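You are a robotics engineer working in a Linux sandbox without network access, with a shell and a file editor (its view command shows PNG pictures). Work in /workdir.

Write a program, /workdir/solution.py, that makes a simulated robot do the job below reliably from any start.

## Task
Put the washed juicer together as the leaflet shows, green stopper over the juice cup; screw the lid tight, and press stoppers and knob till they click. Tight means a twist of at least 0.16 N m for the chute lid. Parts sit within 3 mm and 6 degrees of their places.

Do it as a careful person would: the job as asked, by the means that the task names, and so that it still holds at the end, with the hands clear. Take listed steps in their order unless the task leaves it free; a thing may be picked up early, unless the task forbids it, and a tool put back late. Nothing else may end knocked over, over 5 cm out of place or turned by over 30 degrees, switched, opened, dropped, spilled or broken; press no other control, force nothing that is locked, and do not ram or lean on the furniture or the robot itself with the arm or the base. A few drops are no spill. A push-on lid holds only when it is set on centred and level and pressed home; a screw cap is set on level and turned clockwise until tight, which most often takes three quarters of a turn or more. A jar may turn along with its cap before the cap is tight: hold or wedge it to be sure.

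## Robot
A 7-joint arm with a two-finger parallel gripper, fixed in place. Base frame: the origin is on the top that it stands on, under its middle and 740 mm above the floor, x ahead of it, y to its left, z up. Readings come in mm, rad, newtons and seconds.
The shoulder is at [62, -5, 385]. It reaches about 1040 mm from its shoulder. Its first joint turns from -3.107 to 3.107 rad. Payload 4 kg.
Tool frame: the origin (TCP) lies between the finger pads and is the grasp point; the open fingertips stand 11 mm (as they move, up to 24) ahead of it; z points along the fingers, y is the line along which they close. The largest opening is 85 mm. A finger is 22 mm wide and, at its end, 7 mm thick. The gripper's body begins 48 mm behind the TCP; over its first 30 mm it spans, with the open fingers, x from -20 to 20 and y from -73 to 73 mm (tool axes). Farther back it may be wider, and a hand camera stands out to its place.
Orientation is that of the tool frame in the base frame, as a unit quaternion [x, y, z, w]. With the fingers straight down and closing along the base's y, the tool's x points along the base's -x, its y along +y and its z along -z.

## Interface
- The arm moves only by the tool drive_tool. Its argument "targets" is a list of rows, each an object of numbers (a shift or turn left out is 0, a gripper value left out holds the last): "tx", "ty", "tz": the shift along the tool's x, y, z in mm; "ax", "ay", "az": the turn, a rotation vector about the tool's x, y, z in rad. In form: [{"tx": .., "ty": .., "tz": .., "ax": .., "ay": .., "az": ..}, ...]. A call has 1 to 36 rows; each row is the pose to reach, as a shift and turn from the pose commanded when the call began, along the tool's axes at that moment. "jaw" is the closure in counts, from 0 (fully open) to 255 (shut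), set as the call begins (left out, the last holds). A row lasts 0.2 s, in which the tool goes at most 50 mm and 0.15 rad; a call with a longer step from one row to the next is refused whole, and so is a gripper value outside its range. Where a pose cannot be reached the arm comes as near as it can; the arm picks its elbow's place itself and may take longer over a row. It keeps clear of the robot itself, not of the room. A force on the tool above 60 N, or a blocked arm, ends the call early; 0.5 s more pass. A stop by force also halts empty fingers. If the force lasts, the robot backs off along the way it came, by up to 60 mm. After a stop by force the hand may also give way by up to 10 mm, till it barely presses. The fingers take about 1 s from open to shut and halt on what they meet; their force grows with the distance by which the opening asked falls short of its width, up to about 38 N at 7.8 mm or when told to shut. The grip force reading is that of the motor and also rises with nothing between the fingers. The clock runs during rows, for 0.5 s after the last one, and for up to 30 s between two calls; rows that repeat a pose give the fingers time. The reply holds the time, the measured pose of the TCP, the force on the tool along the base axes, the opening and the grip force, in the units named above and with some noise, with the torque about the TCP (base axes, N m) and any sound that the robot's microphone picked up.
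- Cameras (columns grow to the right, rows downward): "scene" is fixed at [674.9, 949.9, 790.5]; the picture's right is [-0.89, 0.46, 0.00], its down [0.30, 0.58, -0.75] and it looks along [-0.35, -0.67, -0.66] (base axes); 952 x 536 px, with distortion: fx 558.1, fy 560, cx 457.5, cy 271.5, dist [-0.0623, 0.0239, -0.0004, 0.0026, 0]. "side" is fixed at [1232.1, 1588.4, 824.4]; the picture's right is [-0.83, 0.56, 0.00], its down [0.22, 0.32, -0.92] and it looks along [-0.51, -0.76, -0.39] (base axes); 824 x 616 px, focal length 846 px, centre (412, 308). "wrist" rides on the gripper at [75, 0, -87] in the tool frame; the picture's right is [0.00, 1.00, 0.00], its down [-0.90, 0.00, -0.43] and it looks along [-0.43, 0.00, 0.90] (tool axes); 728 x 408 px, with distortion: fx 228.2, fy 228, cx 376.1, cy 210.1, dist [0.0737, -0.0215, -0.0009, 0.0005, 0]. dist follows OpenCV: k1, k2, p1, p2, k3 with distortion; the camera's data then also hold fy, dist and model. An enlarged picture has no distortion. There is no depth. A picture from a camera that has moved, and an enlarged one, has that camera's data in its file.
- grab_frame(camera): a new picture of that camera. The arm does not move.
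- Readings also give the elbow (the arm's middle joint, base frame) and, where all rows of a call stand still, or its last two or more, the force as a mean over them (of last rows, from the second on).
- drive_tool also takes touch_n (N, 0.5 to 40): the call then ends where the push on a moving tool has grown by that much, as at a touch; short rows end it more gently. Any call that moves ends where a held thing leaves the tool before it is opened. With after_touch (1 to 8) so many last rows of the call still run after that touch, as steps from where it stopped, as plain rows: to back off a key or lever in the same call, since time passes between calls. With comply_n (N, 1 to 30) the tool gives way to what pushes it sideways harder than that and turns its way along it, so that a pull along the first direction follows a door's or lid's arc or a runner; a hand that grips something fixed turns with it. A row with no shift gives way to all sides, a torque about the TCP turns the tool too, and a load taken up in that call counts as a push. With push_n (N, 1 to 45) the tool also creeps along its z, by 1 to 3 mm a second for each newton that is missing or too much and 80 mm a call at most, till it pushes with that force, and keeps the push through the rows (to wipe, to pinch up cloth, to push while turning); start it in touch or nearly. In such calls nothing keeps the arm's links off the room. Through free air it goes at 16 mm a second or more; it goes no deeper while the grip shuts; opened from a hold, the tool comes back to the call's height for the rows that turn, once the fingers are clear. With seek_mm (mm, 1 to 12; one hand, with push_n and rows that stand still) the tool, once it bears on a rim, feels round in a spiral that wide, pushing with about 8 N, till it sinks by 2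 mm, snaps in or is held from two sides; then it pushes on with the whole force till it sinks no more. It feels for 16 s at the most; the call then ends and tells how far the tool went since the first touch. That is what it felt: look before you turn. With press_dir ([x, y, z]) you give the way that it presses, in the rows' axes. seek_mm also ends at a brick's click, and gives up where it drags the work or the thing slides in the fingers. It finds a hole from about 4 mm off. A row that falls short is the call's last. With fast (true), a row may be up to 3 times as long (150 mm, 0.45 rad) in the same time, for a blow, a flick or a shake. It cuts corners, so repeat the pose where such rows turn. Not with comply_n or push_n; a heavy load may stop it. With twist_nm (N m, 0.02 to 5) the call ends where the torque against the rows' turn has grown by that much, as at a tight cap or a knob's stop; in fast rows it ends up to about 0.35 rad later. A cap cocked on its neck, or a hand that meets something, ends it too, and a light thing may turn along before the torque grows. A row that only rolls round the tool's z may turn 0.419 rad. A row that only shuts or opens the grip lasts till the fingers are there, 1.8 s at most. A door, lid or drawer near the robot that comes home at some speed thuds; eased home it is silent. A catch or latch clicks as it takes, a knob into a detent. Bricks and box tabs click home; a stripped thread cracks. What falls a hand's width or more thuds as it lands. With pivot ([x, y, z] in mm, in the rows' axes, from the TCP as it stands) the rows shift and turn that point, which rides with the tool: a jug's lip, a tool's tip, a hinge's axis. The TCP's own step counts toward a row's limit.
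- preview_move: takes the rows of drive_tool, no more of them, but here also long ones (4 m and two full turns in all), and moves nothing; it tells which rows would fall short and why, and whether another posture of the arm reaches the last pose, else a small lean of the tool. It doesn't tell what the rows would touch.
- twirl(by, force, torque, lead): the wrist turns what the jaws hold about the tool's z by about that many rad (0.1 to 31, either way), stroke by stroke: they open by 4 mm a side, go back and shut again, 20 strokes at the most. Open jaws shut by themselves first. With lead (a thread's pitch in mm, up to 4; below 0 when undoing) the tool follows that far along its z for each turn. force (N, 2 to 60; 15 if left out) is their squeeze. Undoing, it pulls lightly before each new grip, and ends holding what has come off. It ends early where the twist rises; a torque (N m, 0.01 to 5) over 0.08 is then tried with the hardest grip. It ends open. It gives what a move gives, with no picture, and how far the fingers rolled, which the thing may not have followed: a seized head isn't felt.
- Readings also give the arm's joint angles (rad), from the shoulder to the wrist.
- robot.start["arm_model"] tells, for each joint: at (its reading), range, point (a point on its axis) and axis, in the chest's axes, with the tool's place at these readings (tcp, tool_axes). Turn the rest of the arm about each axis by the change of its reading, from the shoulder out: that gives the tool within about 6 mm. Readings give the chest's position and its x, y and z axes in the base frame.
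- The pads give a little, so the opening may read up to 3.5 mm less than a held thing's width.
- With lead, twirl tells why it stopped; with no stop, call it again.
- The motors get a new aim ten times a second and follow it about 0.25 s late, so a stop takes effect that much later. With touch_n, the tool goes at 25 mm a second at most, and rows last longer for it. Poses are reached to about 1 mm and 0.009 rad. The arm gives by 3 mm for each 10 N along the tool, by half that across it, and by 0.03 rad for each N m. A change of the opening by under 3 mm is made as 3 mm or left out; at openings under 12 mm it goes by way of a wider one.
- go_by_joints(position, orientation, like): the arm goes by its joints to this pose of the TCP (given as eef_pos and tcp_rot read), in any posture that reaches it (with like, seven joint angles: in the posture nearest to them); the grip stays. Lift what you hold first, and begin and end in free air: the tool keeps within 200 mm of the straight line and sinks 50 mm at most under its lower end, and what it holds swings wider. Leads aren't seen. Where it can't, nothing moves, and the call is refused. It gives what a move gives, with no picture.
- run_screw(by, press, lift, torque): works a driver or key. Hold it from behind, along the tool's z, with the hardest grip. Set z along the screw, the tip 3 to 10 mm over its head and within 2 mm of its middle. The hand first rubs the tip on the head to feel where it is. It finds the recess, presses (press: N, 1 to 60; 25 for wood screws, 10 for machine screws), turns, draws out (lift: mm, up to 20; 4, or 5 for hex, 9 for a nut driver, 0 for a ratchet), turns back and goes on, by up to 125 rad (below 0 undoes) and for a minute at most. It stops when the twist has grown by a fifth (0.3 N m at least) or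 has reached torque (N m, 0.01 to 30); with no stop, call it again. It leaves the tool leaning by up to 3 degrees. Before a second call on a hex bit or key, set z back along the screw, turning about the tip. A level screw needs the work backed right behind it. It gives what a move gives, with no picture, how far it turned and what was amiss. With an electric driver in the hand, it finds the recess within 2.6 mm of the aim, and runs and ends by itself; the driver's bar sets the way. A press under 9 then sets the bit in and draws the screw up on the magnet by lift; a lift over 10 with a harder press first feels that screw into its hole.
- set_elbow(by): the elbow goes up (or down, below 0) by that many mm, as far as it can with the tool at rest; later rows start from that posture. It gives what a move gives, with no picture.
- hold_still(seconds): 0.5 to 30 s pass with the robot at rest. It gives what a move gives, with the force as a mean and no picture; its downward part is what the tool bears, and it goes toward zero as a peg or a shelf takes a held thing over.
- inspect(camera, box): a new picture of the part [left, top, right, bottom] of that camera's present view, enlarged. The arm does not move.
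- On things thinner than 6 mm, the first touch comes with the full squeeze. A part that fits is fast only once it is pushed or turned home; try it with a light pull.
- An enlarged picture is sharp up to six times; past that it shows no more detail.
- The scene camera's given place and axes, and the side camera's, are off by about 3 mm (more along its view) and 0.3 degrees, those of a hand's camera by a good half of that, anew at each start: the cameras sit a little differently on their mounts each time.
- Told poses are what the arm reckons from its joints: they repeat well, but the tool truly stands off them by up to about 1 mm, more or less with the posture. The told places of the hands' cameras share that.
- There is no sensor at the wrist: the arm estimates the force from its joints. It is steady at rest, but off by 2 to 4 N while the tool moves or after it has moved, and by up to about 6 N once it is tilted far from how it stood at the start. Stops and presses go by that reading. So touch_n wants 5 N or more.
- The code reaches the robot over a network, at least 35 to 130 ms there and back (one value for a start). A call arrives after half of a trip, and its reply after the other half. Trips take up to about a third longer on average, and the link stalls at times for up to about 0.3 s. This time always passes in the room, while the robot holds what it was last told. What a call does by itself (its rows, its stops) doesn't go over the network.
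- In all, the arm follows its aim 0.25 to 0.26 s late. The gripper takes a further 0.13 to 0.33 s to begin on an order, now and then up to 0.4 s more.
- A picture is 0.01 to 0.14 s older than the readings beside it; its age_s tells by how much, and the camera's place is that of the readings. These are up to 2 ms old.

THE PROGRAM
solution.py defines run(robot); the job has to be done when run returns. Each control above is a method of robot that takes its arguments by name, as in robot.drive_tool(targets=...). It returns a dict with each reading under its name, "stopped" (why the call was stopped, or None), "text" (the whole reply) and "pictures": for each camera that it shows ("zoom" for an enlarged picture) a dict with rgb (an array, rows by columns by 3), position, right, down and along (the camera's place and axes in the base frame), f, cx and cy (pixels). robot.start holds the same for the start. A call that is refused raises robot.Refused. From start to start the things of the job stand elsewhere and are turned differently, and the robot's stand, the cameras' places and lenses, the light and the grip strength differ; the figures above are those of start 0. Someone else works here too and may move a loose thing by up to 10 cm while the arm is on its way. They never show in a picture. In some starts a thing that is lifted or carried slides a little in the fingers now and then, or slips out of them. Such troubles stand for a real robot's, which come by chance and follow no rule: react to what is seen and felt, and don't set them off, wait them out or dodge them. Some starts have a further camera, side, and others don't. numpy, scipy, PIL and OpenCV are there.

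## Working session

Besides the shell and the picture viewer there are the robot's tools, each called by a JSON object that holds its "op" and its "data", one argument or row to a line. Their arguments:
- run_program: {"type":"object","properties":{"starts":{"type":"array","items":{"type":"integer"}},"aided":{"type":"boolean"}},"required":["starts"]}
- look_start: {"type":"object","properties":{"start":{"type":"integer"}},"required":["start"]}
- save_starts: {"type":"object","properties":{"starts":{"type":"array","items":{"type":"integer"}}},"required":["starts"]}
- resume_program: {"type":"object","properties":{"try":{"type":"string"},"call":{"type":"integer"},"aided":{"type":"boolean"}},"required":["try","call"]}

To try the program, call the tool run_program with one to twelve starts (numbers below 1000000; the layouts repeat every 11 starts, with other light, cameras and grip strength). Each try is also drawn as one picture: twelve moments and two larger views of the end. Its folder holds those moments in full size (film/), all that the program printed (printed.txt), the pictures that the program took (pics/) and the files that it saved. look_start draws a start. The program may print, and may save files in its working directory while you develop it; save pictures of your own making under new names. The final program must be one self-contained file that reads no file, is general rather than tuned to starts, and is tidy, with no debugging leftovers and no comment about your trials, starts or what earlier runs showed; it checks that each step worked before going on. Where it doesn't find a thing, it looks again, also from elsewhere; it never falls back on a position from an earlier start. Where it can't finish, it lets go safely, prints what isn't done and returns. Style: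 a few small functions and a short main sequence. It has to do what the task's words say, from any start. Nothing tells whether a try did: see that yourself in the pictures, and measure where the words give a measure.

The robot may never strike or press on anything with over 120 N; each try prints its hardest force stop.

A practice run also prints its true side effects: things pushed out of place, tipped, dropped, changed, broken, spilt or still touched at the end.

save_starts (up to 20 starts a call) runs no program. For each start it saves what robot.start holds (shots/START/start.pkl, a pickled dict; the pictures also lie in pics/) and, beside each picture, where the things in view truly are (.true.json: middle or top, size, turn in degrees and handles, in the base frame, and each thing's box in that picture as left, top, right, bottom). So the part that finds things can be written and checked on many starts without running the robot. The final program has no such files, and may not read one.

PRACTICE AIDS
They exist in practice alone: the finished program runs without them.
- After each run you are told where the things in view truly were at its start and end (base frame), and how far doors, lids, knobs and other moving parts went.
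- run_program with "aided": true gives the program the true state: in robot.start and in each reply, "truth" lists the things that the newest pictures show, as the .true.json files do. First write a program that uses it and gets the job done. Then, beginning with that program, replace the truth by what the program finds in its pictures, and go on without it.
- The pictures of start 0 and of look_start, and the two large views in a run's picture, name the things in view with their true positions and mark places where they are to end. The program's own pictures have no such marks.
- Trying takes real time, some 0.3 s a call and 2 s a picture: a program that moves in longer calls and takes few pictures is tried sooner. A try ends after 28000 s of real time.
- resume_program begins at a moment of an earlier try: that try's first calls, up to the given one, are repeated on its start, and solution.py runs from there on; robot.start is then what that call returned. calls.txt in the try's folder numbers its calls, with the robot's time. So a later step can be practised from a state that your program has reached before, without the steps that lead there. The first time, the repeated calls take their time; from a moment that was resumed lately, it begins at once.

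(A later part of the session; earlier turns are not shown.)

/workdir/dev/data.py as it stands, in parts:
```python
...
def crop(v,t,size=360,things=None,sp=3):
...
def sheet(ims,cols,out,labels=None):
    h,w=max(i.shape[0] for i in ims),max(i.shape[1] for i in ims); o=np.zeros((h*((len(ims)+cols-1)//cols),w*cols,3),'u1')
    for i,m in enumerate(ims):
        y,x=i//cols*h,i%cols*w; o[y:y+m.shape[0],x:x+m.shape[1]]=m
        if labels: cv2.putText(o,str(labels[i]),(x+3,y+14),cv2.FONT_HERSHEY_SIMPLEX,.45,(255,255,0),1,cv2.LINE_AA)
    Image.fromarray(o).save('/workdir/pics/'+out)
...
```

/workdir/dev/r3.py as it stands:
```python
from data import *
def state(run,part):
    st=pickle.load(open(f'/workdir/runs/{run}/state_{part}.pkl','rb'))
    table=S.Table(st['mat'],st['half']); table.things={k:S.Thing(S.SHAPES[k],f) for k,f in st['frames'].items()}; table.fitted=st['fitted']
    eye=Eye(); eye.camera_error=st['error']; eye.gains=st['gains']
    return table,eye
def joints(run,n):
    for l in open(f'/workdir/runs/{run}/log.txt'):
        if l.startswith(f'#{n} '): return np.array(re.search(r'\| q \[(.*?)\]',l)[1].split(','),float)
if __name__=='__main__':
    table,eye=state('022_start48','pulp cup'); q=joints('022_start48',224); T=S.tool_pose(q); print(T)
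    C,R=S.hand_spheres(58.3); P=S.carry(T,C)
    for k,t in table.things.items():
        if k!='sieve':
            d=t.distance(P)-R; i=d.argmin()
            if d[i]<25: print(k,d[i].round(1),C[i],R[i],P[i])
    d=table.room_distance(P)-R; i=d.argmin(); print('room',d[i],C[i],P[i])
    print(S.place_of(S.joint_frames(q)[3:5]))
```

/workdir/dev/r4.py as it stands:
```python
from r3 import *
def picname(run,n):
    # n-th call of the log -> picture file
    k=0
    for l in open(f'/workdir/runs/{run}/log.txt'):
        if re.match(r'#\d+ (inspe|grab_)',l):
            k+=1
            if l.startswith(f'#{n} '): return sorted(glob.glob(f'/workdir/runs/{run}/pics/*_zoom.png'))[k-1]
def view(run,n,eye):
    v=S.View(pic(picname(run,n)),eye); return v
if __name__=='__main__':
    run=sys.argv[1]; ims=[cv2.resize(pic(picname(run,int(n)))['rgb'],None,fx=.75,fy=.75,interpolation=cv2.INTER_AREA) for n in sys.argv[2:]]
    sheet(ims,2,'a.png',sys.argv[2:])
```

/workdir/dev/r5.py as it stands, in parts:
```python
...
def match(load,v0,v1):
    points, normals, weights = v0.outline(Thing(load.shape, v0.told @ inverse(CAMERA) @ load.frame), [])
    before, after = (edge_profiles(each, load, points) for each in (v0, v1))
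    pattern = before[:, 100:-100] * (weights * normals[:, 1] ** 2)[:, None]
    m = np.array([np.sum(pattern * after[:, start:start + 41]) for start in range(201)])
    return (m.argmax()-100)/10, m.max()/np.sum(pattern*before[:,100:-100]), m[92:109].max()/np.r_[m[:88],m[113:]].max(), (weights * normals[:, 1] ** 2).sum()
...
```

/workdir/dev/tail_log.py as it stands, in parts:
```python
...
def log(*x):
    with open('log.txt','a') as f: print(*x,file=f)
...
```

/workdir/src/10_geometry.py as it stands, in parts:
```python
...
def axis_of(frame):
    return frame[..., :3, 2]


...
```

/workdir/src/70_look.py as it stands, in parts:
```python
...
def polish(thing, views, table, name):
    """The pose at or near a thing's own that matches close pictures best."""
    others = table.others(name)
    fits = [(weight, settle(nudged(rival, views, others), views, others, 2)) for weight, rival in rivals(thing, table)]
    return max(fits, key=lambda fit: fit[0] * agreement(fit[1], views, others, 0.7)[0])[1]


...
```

{"op": "run_program", "data": {
  "starts": [66,65,71,67,68,73,74,75],
  "aided": true
}}

```text
start 66: the program ran to its end; ended at 598 s after 270 calls; force stops 0; side effects: none; picture: runs/026_start66/film.png
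truly, at the start (base frame, mm): clear juice cup middle [421.0, 72.0, 55.0], turned -2.0 degrees; black pulp cup middle [520.0, -215.0, 55.0], turned 103.0 degrees; green froth sieve middle [525.0, 506.0, 27.0], turned 40.0 degrees; juicer drum middle [198.0, -204.0, 40.0], turned -97.0 degrees; orange shaft seal middle [491.0, 4.0, 22.0], turned -166.0 degrees; grey wiper frame middle [412.0, -236.0, 45.0], turned 8.0 degrees; mesh strainer middle [452.0, -70.0, 52.0], turned 101.0 degrees; brown auger middle [523.0, 290.0, 48.0], turned -133.0 degrees; red hopper middle [218.0, 476.0, 32.0], turned -143.0 degrees; black pusher middle [391.0, 594.0, 19.0], turned -161.0 degrees; mesh brush middle [442.0, 492.0, 61.0], turned 90.0 degrees; green juice stopper middle [378.0, -128.0, 21.0], turned 99.0 degrees; yellow pulp stopper middle [425.0, 136.0, 21.0], turned -162.0 degrees; chute lid middle [237.0, 327.0, 68.0], turned 90.0 degrees; speed knob middle [552.0, -45.0, 13.0], turned 96.0 degrees; juicer motor base middle [302.0, 97.0, 88.0], turned 90.0 degrees
truly, at the end (base frame, mm): clear juice cup middle [421.0, 72.0, 55.0], turned -2.0 degrees; black pulp cup middle [520.0, -215.0, 55.0], turned 103.0 degrees; green froth sieve middle [525.0, 506.0, 27.0], turned 40.0 degrees; juicer drum middle [198.0, -204.0, 40.0], turned -97.0 degrees; orange shaft seal middle [491.0, 4.0, 22.0], turned -166.0 degrees; grey wiper frame middle [412.0, -236.0, 45.0], turned 8.0 degrees; mesh strainer middle [452.0, -70.0, 52.0], turned 101.0 degrees; brown auger middle [523.0, 290.0, 48.0], turned -133.0 degrees; red hopper middle [218.0, 476.0, 32.0], turned -143.0 degrees; black pusher middle [391.0, 594.0, 19.0], turned -161.0 degrees; mesh brush middle [442.0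, 492.0, 61.0], turned 90.0 degrees; green juice stopper middle [378.0, -128.0, 21.0], turned 99.0 degrees; yellow pulp stopper middle [425.0, 136.0, 21.0], turned -162.0 degrees; chute lid middle [237.0, 327.0, 68.0], turned 90.0 degrees; speed knob middle [542.0, -43.0, 13.0], turned 92.0 degrees
knob: the fingers closed to 19.2 mm
knob: the fingers closed to 19.2 mm
knob: the fingers closed to 18.8 mm
knob: the fingers closed to 19.2 mm
knob: the fingers closed to 19.2 mm
knob: it has moved
knob: the fingers closed to 18.8 mm
knob: the fingers closed to 18.8 mm
knob: the fingers closed to 19.2 mm
knob: the fingers closed to 19.2 mm
knob: the fingers closed to 19.2 mm
knob: the fingers closed to 19.2 mm
STOPPED the knob does not go into its place ['knob', 'brush', 'juice cup', 'pulp cup', 'sieve', 'drum', 'yellow stopper', 'green stopper', 'seal', 'wiper', 'strainer', 'auger', 'lid', 'hopper', 'pusher']

start 65: the program ran to its end; ended at 1060 s after 580 calls; force stops 0; side effects: none; picture: runs/026_start65/film.png
truly, at the start (base frame, mm): clear juice cup middle [583.0, -154.0, 55.0], turned -44.0 degrees; black pulp cup middle [443.0, -292.0, 55.0], turned 124.0 degrees; green froth sieve middle [696.0, 177.0, 27.0], turned 96.0 degrees; juicer drum middle [98.0, -244.0, 40.0], turned 45.0 degrees; orange shaft seal middle [396.0, -382.0, 11.0], turned -135.0 degrees; grey wiper frame middle [125.0, -408.0, 45.0], turned -123.0 degrees; mesh strainer middle [256.0, -471.0, 52.0], turned 40.0 degrees; brown auger middle [601.0, -7.0, 48.0], turned -156.0 degrees; red hopper middle [566.0, 279.0, 32.0], turned 179.0 degrees; black pusher middle [862.0, 119.0, 19.0], turned -48.0 degrees; mesh brush middle [731.0, 106.0, 61.0], turned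 45.0 degrees; green juice stopper middle [300.0, -343.0, 21.0], turned 57.0 degrees; yellow pulp stopper middle [697.0, -4.0, 21.0], turned 167.0 degrees; chute lid middle [503.0, 84.0, 68.0], turned 134.0 degrees; speed knob middle [491.0, -245.0, 22.0], turned -88.0 degrees; juicer motor base middle [353.0, -74.0, 88.0], turned 45.0 degrees
truly, at the end (base frame, mm): clear juice cup middle [423.0, -3.0, 63.0], turned -14.0 degrees; black pulp cup middle [282.0, -145.0, 63.0], turned 64.0 degrees; green froth sieve middle [423.0, -3.0, 100.0], turned 82.0 degrees; juicer drum middle [352.0, -74.0, 155.0], turned 45.0 degrees; orange shaft seal middle [352.0, -74.0, 137.0], turned -151.0 degrees; grey wiper frame middle [351.0, -73.0, 164.0], turned 25.0 degrees; mesh strainer middle [352.0, -74.0, 171.0], turned 84.0 degrees; brown auger middle [352.0, -74.0, 183.0], turned -66.0 degrees; red hopper middle [351.0, -74.0, 275.0], turned -60.0 degrees; black pusher middle [351.0, -73.0, 271.0], turned 132.0 degrees; mesh brush middle [227.0, -122.0, 69.0], turned 60.0 degrees; green juice stopper middle [409.0, -17.0, 163.0], turned 45.0 degrees; yellow pulp stopper middle [294.0, -131.0, 163.0], turned -110.0 degrees; chute lid middle [352.0, -74.0, 226.0], turned 103.0 degrees; speed knob middle [400.0, 51.0, 32.0], turned -43.0 degrees; juicer motor base middle [353.0, -74.0, 88.0], turned 45.0 degrees
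knob: it slid in the fingers
done

start 71: the program ran to its end; ended at 457 s after 291 calls; force stops 0; side effects: none; picture: runs/026_start71/film.png
truly, at the start (base frame, mm): clear juice cup middle [556.0, 463.0, 55.0], turned 54.0 degrees; black pulp cup middle [396.0, -100.0, 55.0], turned -104.0 degrees; green froth sieve middle [434.0, 519.0, 27.0], turned -165.0 degrees; juicer drum middle [276.0, -167.0, 40.0], turned 99.0 degrees; orange shaft seal middle [462.0, 313.0, 22.0], turned 159.0 degrees; grey wiper frame middle [422.0, -241.0, 45.0], turned -87.0 degrees; mesh strainer middle [546.0, 146.0, 52.0], turned -170.0 degrees; brown auger middle [575.0, 338.0, 48.0], turned 43.0 degrees; red hopper middle [287.0, 522.0, 32.0], turned 90.0 degrees; black pusher middle [469.0, 645.0, 19.0], turned 24.0 degrees; mesh brush middle [492.0, 542.0, 61.0], turned 90.0 degrees; green juice stopper middle [549.0, -162.0, 21.0], turned 139.0 degrees; yellow pulp stopper middle [483.0, 218.0, 21.0], turned -142.0 degrees; chute lid middle [287.0, 377.0, 68.0], turned 90.0 degrees; speed knob middle [475.0, -147.0, 22.0], turned -135.0 degrees; juicer motor base middle [352.0, 147.0, 88.0], turned 90.0 degrees
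truly, at the end (base frame, mm): clear juice cup middle [556.0, 463.0, 55.0], turned 54.0 degrees; black pulp cup middle [396.0, -100.0, 55.0], turned -104.0 degrees; green froth sieve middle [434.0, 519.0, 27.0], turned -165.0 degrees; juicer drum middle [276.0, -167.0, 40.0], turned 99.0 degrees; orange shaft seal middle [462.0, 313.0, 22.0], turned 159.0 degrees; grey wiper frame middle [422.0, -241.0, 45.0], turned -87.0 degrees; mesh strainer middle [546.0, 146.0, 52.0], turned -170.0 degrees; brown auger middle [575.0, 338.0, 48.0], turned 43.0 degrees; red hopper middle [287.0, 522.0, 32.0], turned 90.0 degrees; black pusher middle [469.0, 645.0, 19.0], turned 24.0 degrees; mesh brush middle [492.0, 542.0, 61.0], turned 90.0 degrees; green juice stopper middle [549.0, -162.0, 21.0], turned 139.0 degrees; yellow pulp stopper middle [483.0, 218.0, 21.0], turned -142.0 degrees; chute lid middle [287.0, 377.0, 68.0], turned 90.0 degrees; speed knob middle [409.0, 25.0, 30.0], turned -1.0 degrees; juicer motor base middle [353.0, 147.0, 88.0], turned 90.0 degrees
knob: it has not clicked
knob: it has not clicked
knob: it has not clicked
knob: it has not clicked
knob: it has not clicked
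knob: it has not clicked
knob: it has not clicked
knob: it has not clicked
knob: it has not clicked
knob: it has not clicked
knob: it has not clicked
STOPPED the knob does not go into its place ['knob', 'brush', 'juice cup', 'pulp cup', 'sieve', 'drum', 'yellow stopper', 'green stopper', 'seal', 'wiper', 'strainer', 'auger', 'lid', 'hopper', 'pusher']

start 67: the program ran to its end; ended at 1294 s after 729 calls; force stops 0; side effects: none; picture: runs/026_start67/film.png
truly, at the start (base frame, mm): clear juice cup middle [553.0, -313.0, 55.0], turned -45.0 degrees; black pulp cup middle [-226.0, -491.0, 29.0], turned -81.0 degrees; green froth sieve middle [758.0, -403.0, 23.0], turned -84.0 degrees; juicer drum middle [69.0, -238.0, 40.0], turned -83.0 degrees; orange shaft seal middle [339.0, -363.0, 22.0], turned 92.0 degrees; grey wiper frame middle [-96.0, -335.0, 45.0], turned 164.0 degrees; mesh strainer middle [4.0, -472.0, 52.0], turned -89.0 degrees; brown auger middle [448.0, -429.0, 48.0], turned 30.0 degrees; red hopper middle [710.0, -157.0, 32.0], turned -86.0 degrees; black pusher middle [538.0, -435.0, 59.0], turned -176.0 degrees; mesh brush middle [692.0, -392.0, 61.0], turned 0.0 degrees; green juice stopper middle [284.0, -452.0, 21.0], turned 152.0 degrees; yellow pulp stopper middle [165.0, -450.0, 21.0], turned 19.0 degrees; chute lid middle [536.0, -135.0, 68.0], turned -113.0 degrees; speed knob middle [89.0, -386.0, 22.0], turned -46.0 degrees; juicer motor base middle [297.0, -252.0, 88.0], turned 0.0 degrees
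truly, at the end (base frame, mm): clear juice cup middle [396.0, -252.0, 63.0], turned -45.0 degrees; black pulp cup middle [196.0, -251.0, 63.0], turned 149.0 degrees; green froth sieve middle [397.0, -251.0, 100.0], turned 148.0 degrees; juicer drum middle [298.0, -252.0, 155.0], turned 1.0 degrees; orange shaft seal middle [297.0, -252.0, 137.0], turned 137.0 degrees; grey wiper frame middle [297.0, -251.0, 164.0], turned 178.0 degrees; mesh strainer middle [298.0, -252.0, 171.0], turned -165.0 degrees; brown auger middle [298.0, -252.0, 183.0], turned 166.0 degrees; red hopper middle [297.0, -252.0, 275.0], turned -85.0 degrees; black pusher middle [297.0, -251.0, 271.0], turned -176.0 degrees; mesh brush middle [175.0, -197.0, 69.0], turned 90.0 degrees; green juice stopper middle [379.0, -251.0, 163.0], turned 41.0 degrees; yellow pulp stopper middle [217.0, -253.0, 163.0], turned -156.0 degrees; chute lid middle [298.0, -252.0, 226.0], turned 96.0 degrees; speed knob middle [419.0, -197.0, 32.0], turned 29.0 degrees; juicer motor base middle [297.0, -252.0, 88.0], turned 0.0 degrees
knob: the drum had moved
drum: it slid in the fingers
drum: it does not go in
drum: it is not where I last saw it
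drum: it does not go in
drum: it is not where I last saw it
done

start 68: the program ran to its end; ended at 1041 s after 578 calls; force stops 0; side effects: none; picture: runs/026_start68/film.png
truly, at the start (base frame, mm): clear juice cup middle [518.0, 507.0, 55.0], turned -142.0 degrees; black pulp cup middle [430.0, -280.0, 55.0], turned -74.0 degrees; green froth sieve middle [366.0, 617.0, 21.0], turned -113.0 degrees; juicer drum middle [198.0, -188.0, 40.0], turned 100.0 degrees; orange shaft seal middle [482.0, 231.0, 22.0], turned -128.0 degrees; grey wiper frame middle [365.0, -142.0, 45.0], turned -178.0 degrees; mesh strainer middle [519.0, -82.0, 52.0], turned 36.0 degrees; brown auger middle [463.0, 351.0, 48.0], turned 5.0 degrees; red hopper middle [189.0, 514.0, 32.0], turned 84.0 degrees; black pusher middle [401.0, 499.0, 59.0], turned 92.0 degrees; mesh brush middle [442.0, 542.0, 61.0], turned 90.0 degrees; green juice stopper middle [335.0, -227.0, 21.0], turned 37.0 degrees; yellow pulp stopper middle [452.0, 184.0, 21.0], turned -177.0 degrees; chute lid middle [237.0, 377.0, 68.0], turned 90.0 degrees; speed knob middle [513.0, 43.0, 22.0], turned -56.0 degrees; leaflet middle [-41.0, 462.0, 133.0], turned 87.0 degrees
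truly, at the end (base frame, mm): clear juice cup middle [302.0, 246.0, 63.0], turned -7.0 degrees; black pulp cup middle [302.0, 47.0, 63.0], turned -89.0 degrees; green froth sieve middle [301.0, 245.0, 100.0], turned 96.0 degrees; juicer drum middle [301.0, 146.0, 155.0], turned 90.0 degrees; orange shaft seal middle [302.0, 146.0, 137.0], turned -98.0 degrees; grey wiper frame middle [302.0, 146.0, 164.0], turned -89.0 degrees; mesh strainer middle [302.0, 146.0, 171.0], turned 81.0 degrees; brown auger middle [302.0, 147.0, 183.0], turned -9.0 degrees; red hopper middle [301.0, 146.0, 275.0], turned 73.0 degrees; black pusher middle [301.0, 145.0, 271.0], turned -174.0 degrees; mesh brush middle [247.0, 25.0, 69.0], turned -135.0 degrees; green juice stopper middle [301.0, 227.0, 163.0], turned 115.0 degrees; yellow pulp stopper middle [302.0, 65.0, 163.0], turned -70.0 degrees; chute lid middle [301.0, 146.0, 226.0], turned 166.0 degrees; speed knob middle [247.0, 269.0, 32.0], turned 48.0 degrees; juicer motor base middle [302.0, 147.0, 88.0], turned 90.0 degrees
drum: it slid in the fingers
done

start 73: the program ran to its end; ended at 1142 s after 628 calls; force stops 0; side effects: none; picture: runs/026_start73/film.png
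truly, at the start (base frame, mm): clear juice cup middle [651.0, 78.0, 55.0], turned 113.0 degrees; black pulp cup middle [294.0, -513.0, 55.0], turned 112.0 degrees; green froth sieve middle [742.0, 154.0, 27.0], turned 177.0 degrees; juicer drum middle [180.0, -202.0, 40.0], turned 44.0 degrees; orange shaft seal middle [657.0, -190.0, 11.0], turned 46.0 degrees; grey wiper frame middle [302.0, -265.0, 45.0], turned -50.0 degrees; mesh strainer middle [327.0, -405.0, 52.0], turned -47.0 degrees; brown auger middle [688.0, -46.0, 48.0], turned -127.0 degrees; red hopper middle [626.0, 261.0, 32.0], turned 83.0 degrees; black pusher middle [776.0, 11.0, 59.0], turned 179.0 degrees; mesh brush middle [802.0, 106.0, 61.0], turned 45.0 degrees; green juice stopper middle [183.0, -423.0, 21.0], turned 131.0 degrees; yellow pulp stopper middle [467.0, -200.0, 21.0], turned 132.0 degrees; chute lid middle [540.0, 134.0, 68.0], turned 45.0 degrees; speed knob middle [539.0, -302.0, 15.0], turned 87.0 degrees; juicer motor base middle [424.0, -74.0, 88.0], turned 45.0 degrees
truly, at the end (base frame, mm): clear juice cup middle [494.0, -4.0, 63.0], turned 22.0 degrees; black pulp cup middle [353.0, -145.0, 63.0], turned -53.0 degrees; green froth sieve middle [495.0, -3.0, 100.0], turned 162.0 degrees; juicer drum middle [423.0, -75.0, 155.0], turned 46.0 degrees; orange shaft seal middle [423.0, -75.0, 137.0], turned 5.0 degrees; grey wiper frame middle [423.0, -75.0, 164.0], turned -4.0 degrees; mesh strainer middle [423.0, -75.0, 171.0], turned -93.0 degrees; brown auger middle [425.0, -74.0, 183.0], turned 164.0 degrees; red hopper middle [424.0, -75.0, 275.0], turned 66.0 degrees; black pusher middle [424.0, -75.0, 271.0], turned 163.0 degrees; mesh brush middle [298.0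, -122.0, 69.0], turned -132.0 degrees; green juice stopper middle [480.0, -17.0, 163.0], turned 87.0 degrees; yellow pulp stopper middle [367.0, -133.0, 163.0], turned -95.0 degrees; chute lid middle [423.0, -75.0, 226.0], turned 16.0 degrees; speed knob middle [471.0, 51.0, 32.0], turned 46.0 degrees; juicer motor base middle [424.0, -74.0, 88.0], turned 45.0 degrees
seal: it is not where I last saw it
done

start 74: the program ran to its end; ended at 969 s after 513 calls; force stops 0; side effects: none; picture: runs/026_start74/film.png
truly, at the start (base frame, mm): clear juice cup middle [615.0, 216.0, 55.0], turned -8.0 degrees; black pulp cup middle [577.0, -326.0, 29.0], turned 3.0 degrees; green froth sieve middle [588.0, 426.0, 27.0], turned -88.0 degrees; juicer drum middle [381.0, -204.0, 40.0], turned -168.0 degrees; orange shaft seal middle [570.0, 353.0, 22.0], turned -153.0 degrees; grey wiper frame middle [513.0, -51.0, 45.0], turned -175.0 degrees; mesh strainer middle [640.0, -84.0, 52.0], turned 53.0 degrees; brown auger middle [674.0, 328.0, 48.0], turned -82.0 degrees; red hopper middle [387.0, 572.0, 32.0], turned 90.0 degrees; black pusher middle [511.0, 451.0, 59.0], turned -29.0 degrees; mesh brush middle [592.0, 592.0, 61.0], turned 90.0 degrees; green juice stopper middle [679.0, 83.0, 21.0], turned 91.0 degrees; yellow pulp stopper middle [550.0, 510.0, 21.0], turned -121.0 degrees; chute lid middle [387.0, 427.0, 68.0], turned 90.0 degrees; speed knob middle [696.0, 24.0, 10.0], turned -10.0 degrees; juicer motor base middle [452.0, 197.0, 88.0], turned 90.0 degrees
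truly, at the end (base frame, mm): clear juice cup middle [452.0, 297.0, 63.0], turned 67.0 degrees; black pulp cup middle [619.0, -227.0, 41.0], turned -17.0 degrees; green froth sieve middle [588.0, 426.0, 27.0], turned -88.0 degrees; juicer drum middle [381.0, -204.0, 40.0], turned -168.0 degrees; orange shaft seal middle [570.0, 353.0, 22.0], turned -153.0 degrees; grey wiper frame middle [513.0, -51.0, 45.0], turned -175.0 degrees; mesh strainer middle [640.0, -84.0, 52.0], turned 53.0 degrees; brown auger middle [674.0, 328.0, 48.0], turned -82.0 degrees; red hopper middle [387.0, 572.0, 32.0], turned 90.0 degrees; black pusher middle [511.0, 451.0, 59.0], turned -29.0 degrees; mesh brush middle [397.0, 75.0, 69.0], turned 167.0 degrees; green juice stopper middle [678.0, 84.0, 21.0], turned 145.0 degrees; yellow pulp stopper middle [548.0, 509.0, 21.0], turned -168.0 degrees; chute lid middle [387.0, 427.0, 68.0], turned 90.0 degrees; speed knob middle [397.0, 319.0, 32.0], turned -28.0 degrees
pulp cup: it slipped out of the fingers
pulp cup: the arm does not get there
pulp cup: the arm does not get there
pulp cup: the arm does not get there
pulp cup: the arm does not get there
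pulp cup: the arm does not get there
pulp cup: the arm does not get there
pulp cup: the arm does not get there
pulp cup: it does not go in
pulp cup: the arm does not get there
pulp cup: the arm does not get there
STOPPED the pulp cup does not go into its place ['pulp cup', 'sieve', 'drum', 'yellow stopper', 'green stopper', 'seal', 'wiper', 'strainer', 'auger', 'lid', 'hopper', 'pusher']

start 75: the program ran to its end; ended at 720 s after 342 calls; force stops 0; side effects: none; picture: runs/026_start75/film.png
truly, at the start (base frame, mm): clear juice cup middle [569.0, 305.0, 55.0], turned 179.0 degrees; black pulp cup middle [408.0, -236.0, 55.0], turned -51.0 degrees; green froth sieve middle [400.0, 598.0, 27.0], turned 146.0 degrees; juicer drum middle [268.0, -138.0, 40.0], turned -90.0 degrees; orange shaft seal middle [561.0, 116.0, 22.0], turned 82.0 degrees; grey wiper frame middle [552.0, 18.0, 45.0], turned 134.0 degrees; mesh strainer middle [569.0, -275.0, 47.0], turned 26.0 degrees; brown auger middle [575.0, 635.0, 48.0], turned 159.0 degrees; red hopper middle [254.0, 580.0, 32.0], turned 58.0 degrees; black pusher middle [548.0, 476.0, 59.0], turned -35.0 degrees; mesh brush middle [492.0, 592.0, 61.0], turned 90.0 degrees; green juice stopper middle [534.0, -184.0, 21.0], turned -161.0 degrees; yellow pulp stopper middle [569.0, 365.0, 21.0], turned -110.0 degrees; chute lid middle [287.0, 427.0, 68.0], turned 90.0 degrees; speed knob middle [393.0, 491.0, 22.0], turned 134.0 degrees; juicer motor base middle [352.0, 197.0, 88.0], turned 90.0 degrees
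truly, at the end (base frame, mm): clear juice cup middle [353.0, 296.0, 63.0], turned -151.0 degrees; black pulp cup middle [353.0, 97.0, 63.0], turned 159.0 degrees; green froth sieve middle [353.0, 295.0, 100.0], turned -110.0 degrees; juicer drum middle [352.0, 197.0, 155.0], turned 90.0 degrees; orange shaft seal middle [561.0, 116.0, 22.0], turned 82.0 degrees; grey wiper frame middle [552.0, 18.0, 45.0], turned 134.0 degrees; mesh strainer middle [569.0, -275.0, 47.0], turned 26.0 degrees; brown auger middle [575.0, 635.0, 48.0], turned 159.0 degrees; red hopper middle [254.0, 580.0, 32.0], turned 58.0 degrees; black pusher middle [548.0, 476.0, 59.0], turned -35.0 degrees; mesh brush middle [297.0, 75.0, 69.0], turned 179.0 degrees; green juice stopper middle [534.0, -184.0, 21.0], turned -161.0 degrees; yellow pulp stopper middle [600.0, 355.0, 14.0], turned -16.0 degrees; chute lid middle [287.0, 427.0, 68.0], turned 90.0 degrees; speed knob middle [297.0, 319.0, 32.0], turned -86.0 degrees
knob: the knob had moved
yellow stopper: it slid in the fingers
yellow stopper: it is not where I last saw it
yellow stopper: I can't get the fingers round it
yellow stopper: I can't get the fingers round it
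yellow stopper: I can't get the fingers round it
yellow stopper: I can't get the fingers round it
yellow stopper: I can't get the fingers round it
yellow stopper: I can't get the fingers round it
yellow stopper: I can't get the fingers round it
yellow stopper: I can't get the fingers round it
yellow stopper: I can't get the fingers round it
yellow stopper: I can't get the fingers round it
STOPPED the yellow stopper does not go into its place ['yellow stopper', 'green stopper', 'seal', 'wiper', 'strainer', 'auger', 'lid', 'hopper', 'pusher']
```

```bash
cd /workdir; grep -E "^(found knob|study|before|plan|held)" runs/026_start66/log.txt | head -12 | cut -c1-150; grep -E "^(cam|found base|study|measured|aim|down|pressed)" runs/026_start71/log.txt | head -12 | cut -c1-170; grep -n "inspe" runs/026_start66/log.txt | sed -n '15,22p' | cut -c1-120; cd dev; cat > s7.py <<'E'
from r4 import *
run='026_start66'; table,eye=state(run,'survey'); t=table.things['knob']
ns=[int(l.split()[0][1:]) for l in open(f'/workdir/runs/{run}/log.txt') if re.match(r'#\d+ inspe',l)][14:17]
vs=[view(run,n,eye) for n in ns]; t=S.polish(S.polish(t,vs,table,'knob'),vs,table,'knob'); print(t.middle,S.axis_of(t.frame))
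sheet([crop(v,t,330,things=[]) for v in vs]+[crop(v,t,330) for v in vs],3,'a.png')
E
python3 s7.py
```

```text
found knob [548.67 -46.6   14.28] [ 0.21 -0.96 -0.2 ]
study knob [0.47] [546.33 -47.08  15.07] [-0.13  0.96  0.25]
plan knob 10 14.8
before knob 0.33 0.41 [0. 4. 0.] [546.33 -47.08  14.53] [-0.13  0.96  0.25]
study knob [0.46] [542.37 -51.67  13.6 ] [ 0.16 -0.96 -0.21]
plan knob 10 inf
plan knob 2 12.2
plan via 10 [-0.73 -0.68  0.  ] 20.3
before knob 0.33 0.38 [-2. -1.  0.] [542.37 -51.67  13.47] [ 0.16 -0.96 -0.21]
study knob [0.45] [543.43 -50.29  13.77] [ 0.05 -0.92 -0.4 ]
plan knob 10 inf
plan knob 2 12.2
cam [-0.74 -0.82  0.65] [ 1.9  -1.07  0.35] [1.3  1.26 1.24] mat [448.88 178.97] [  1.48  49.89 -12.  ]
found base [351.45 147.51  88.  ] [0. 0. 1.]
study knob [0.56] [ 475.61 -148.64   21.45] [0. 0. 1.]
aim base [-0.25 -0.52  0.  ]
down off [ 0.18  0.55 -0.97]
study knob [0.54] [407.83  23.88  30.45] [0. 0. 1.]
measured knob [0.46 0.47 0.43 0.43] [ 0.62 -0.06  0.32] [-0.66  0.6   0.  ] tilt 0.9
aim knob [ 0.46 -0.59 -0.03]
pressed knob 0 [-9.1 -0.2 40.2] [ 0.04 -0.18 -1.25]
study knob [0.54] [406.81  25.33  30.45] [0. 0. 1.]
measured knob [0.46 0.46 0.44 0.44] [-0.06  0.47  0.01] [-0.46  0.83  0.  ] tilt 0.9
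aim knob [ 0.8  -1.02 -0.02]
53:#32 inspe box=[316, 127, 437, 195]  TRUE [552.0, -45.0, 13.0] tilt 90 yaw 96.0
56:#35 inspe box=[315, 127, 436, 195]  TRUE [552.0, -45.0, 13.0] tilt 90 yaw 96.0
59:#38 inspe box=[316, 127, 437, 195]  TRUE [552.0, -45.0, 13.0] tilt 90 yaw 96.0
64:#41 inspe box=[123, 0, 728, 339]  TRUE [552.0, -45.0, 13.0] tilt 90 yaw 96.0
66:#42 inspe box=[314, 171, 436, 239]  TRUE [552.0, -45.0, 13.0] tilt 90 yaw 96.0
79:#53 inspe box=[315, 126, 437, 194]  TRUE [544.0, -50.0, 13.0] tilt 93 yaw 94.0
82:#56 inspe box=[314, 126, 435, 194]  TRUE [544.0, -50.0, 13.0] tilt 93 yaw 94.0
84:#58 inspe box=[315, 127, 436, 195]  TRUE [544.0, -50.0, 13.0] tilt 93 yaw 94.0
[546.33 -47.08  15.07] [-0.13  0.96  0.25]
```

View /workdir/pics/a.png

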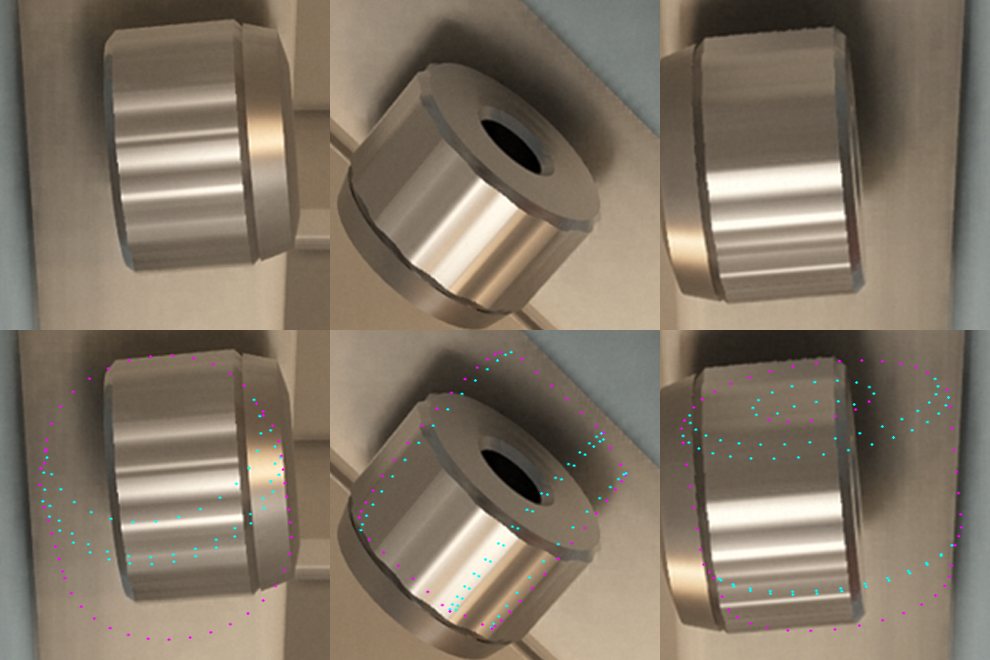

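```bash
cd /workdir && wc -l src/*.py
```

```text
   87 src/10_geometry.py
  189 src/20_shapes.py
  146 src/30_vision.py
  220 src/40_arm.py
  189 src/50_world.py
  159 src/60_fit.py
  169 src/70_look.py
  166 src/75_grasp.py
  149 src/80_handle.py
  102 src/85_finish.py
   51 src/90_main.py
 1627 total
```

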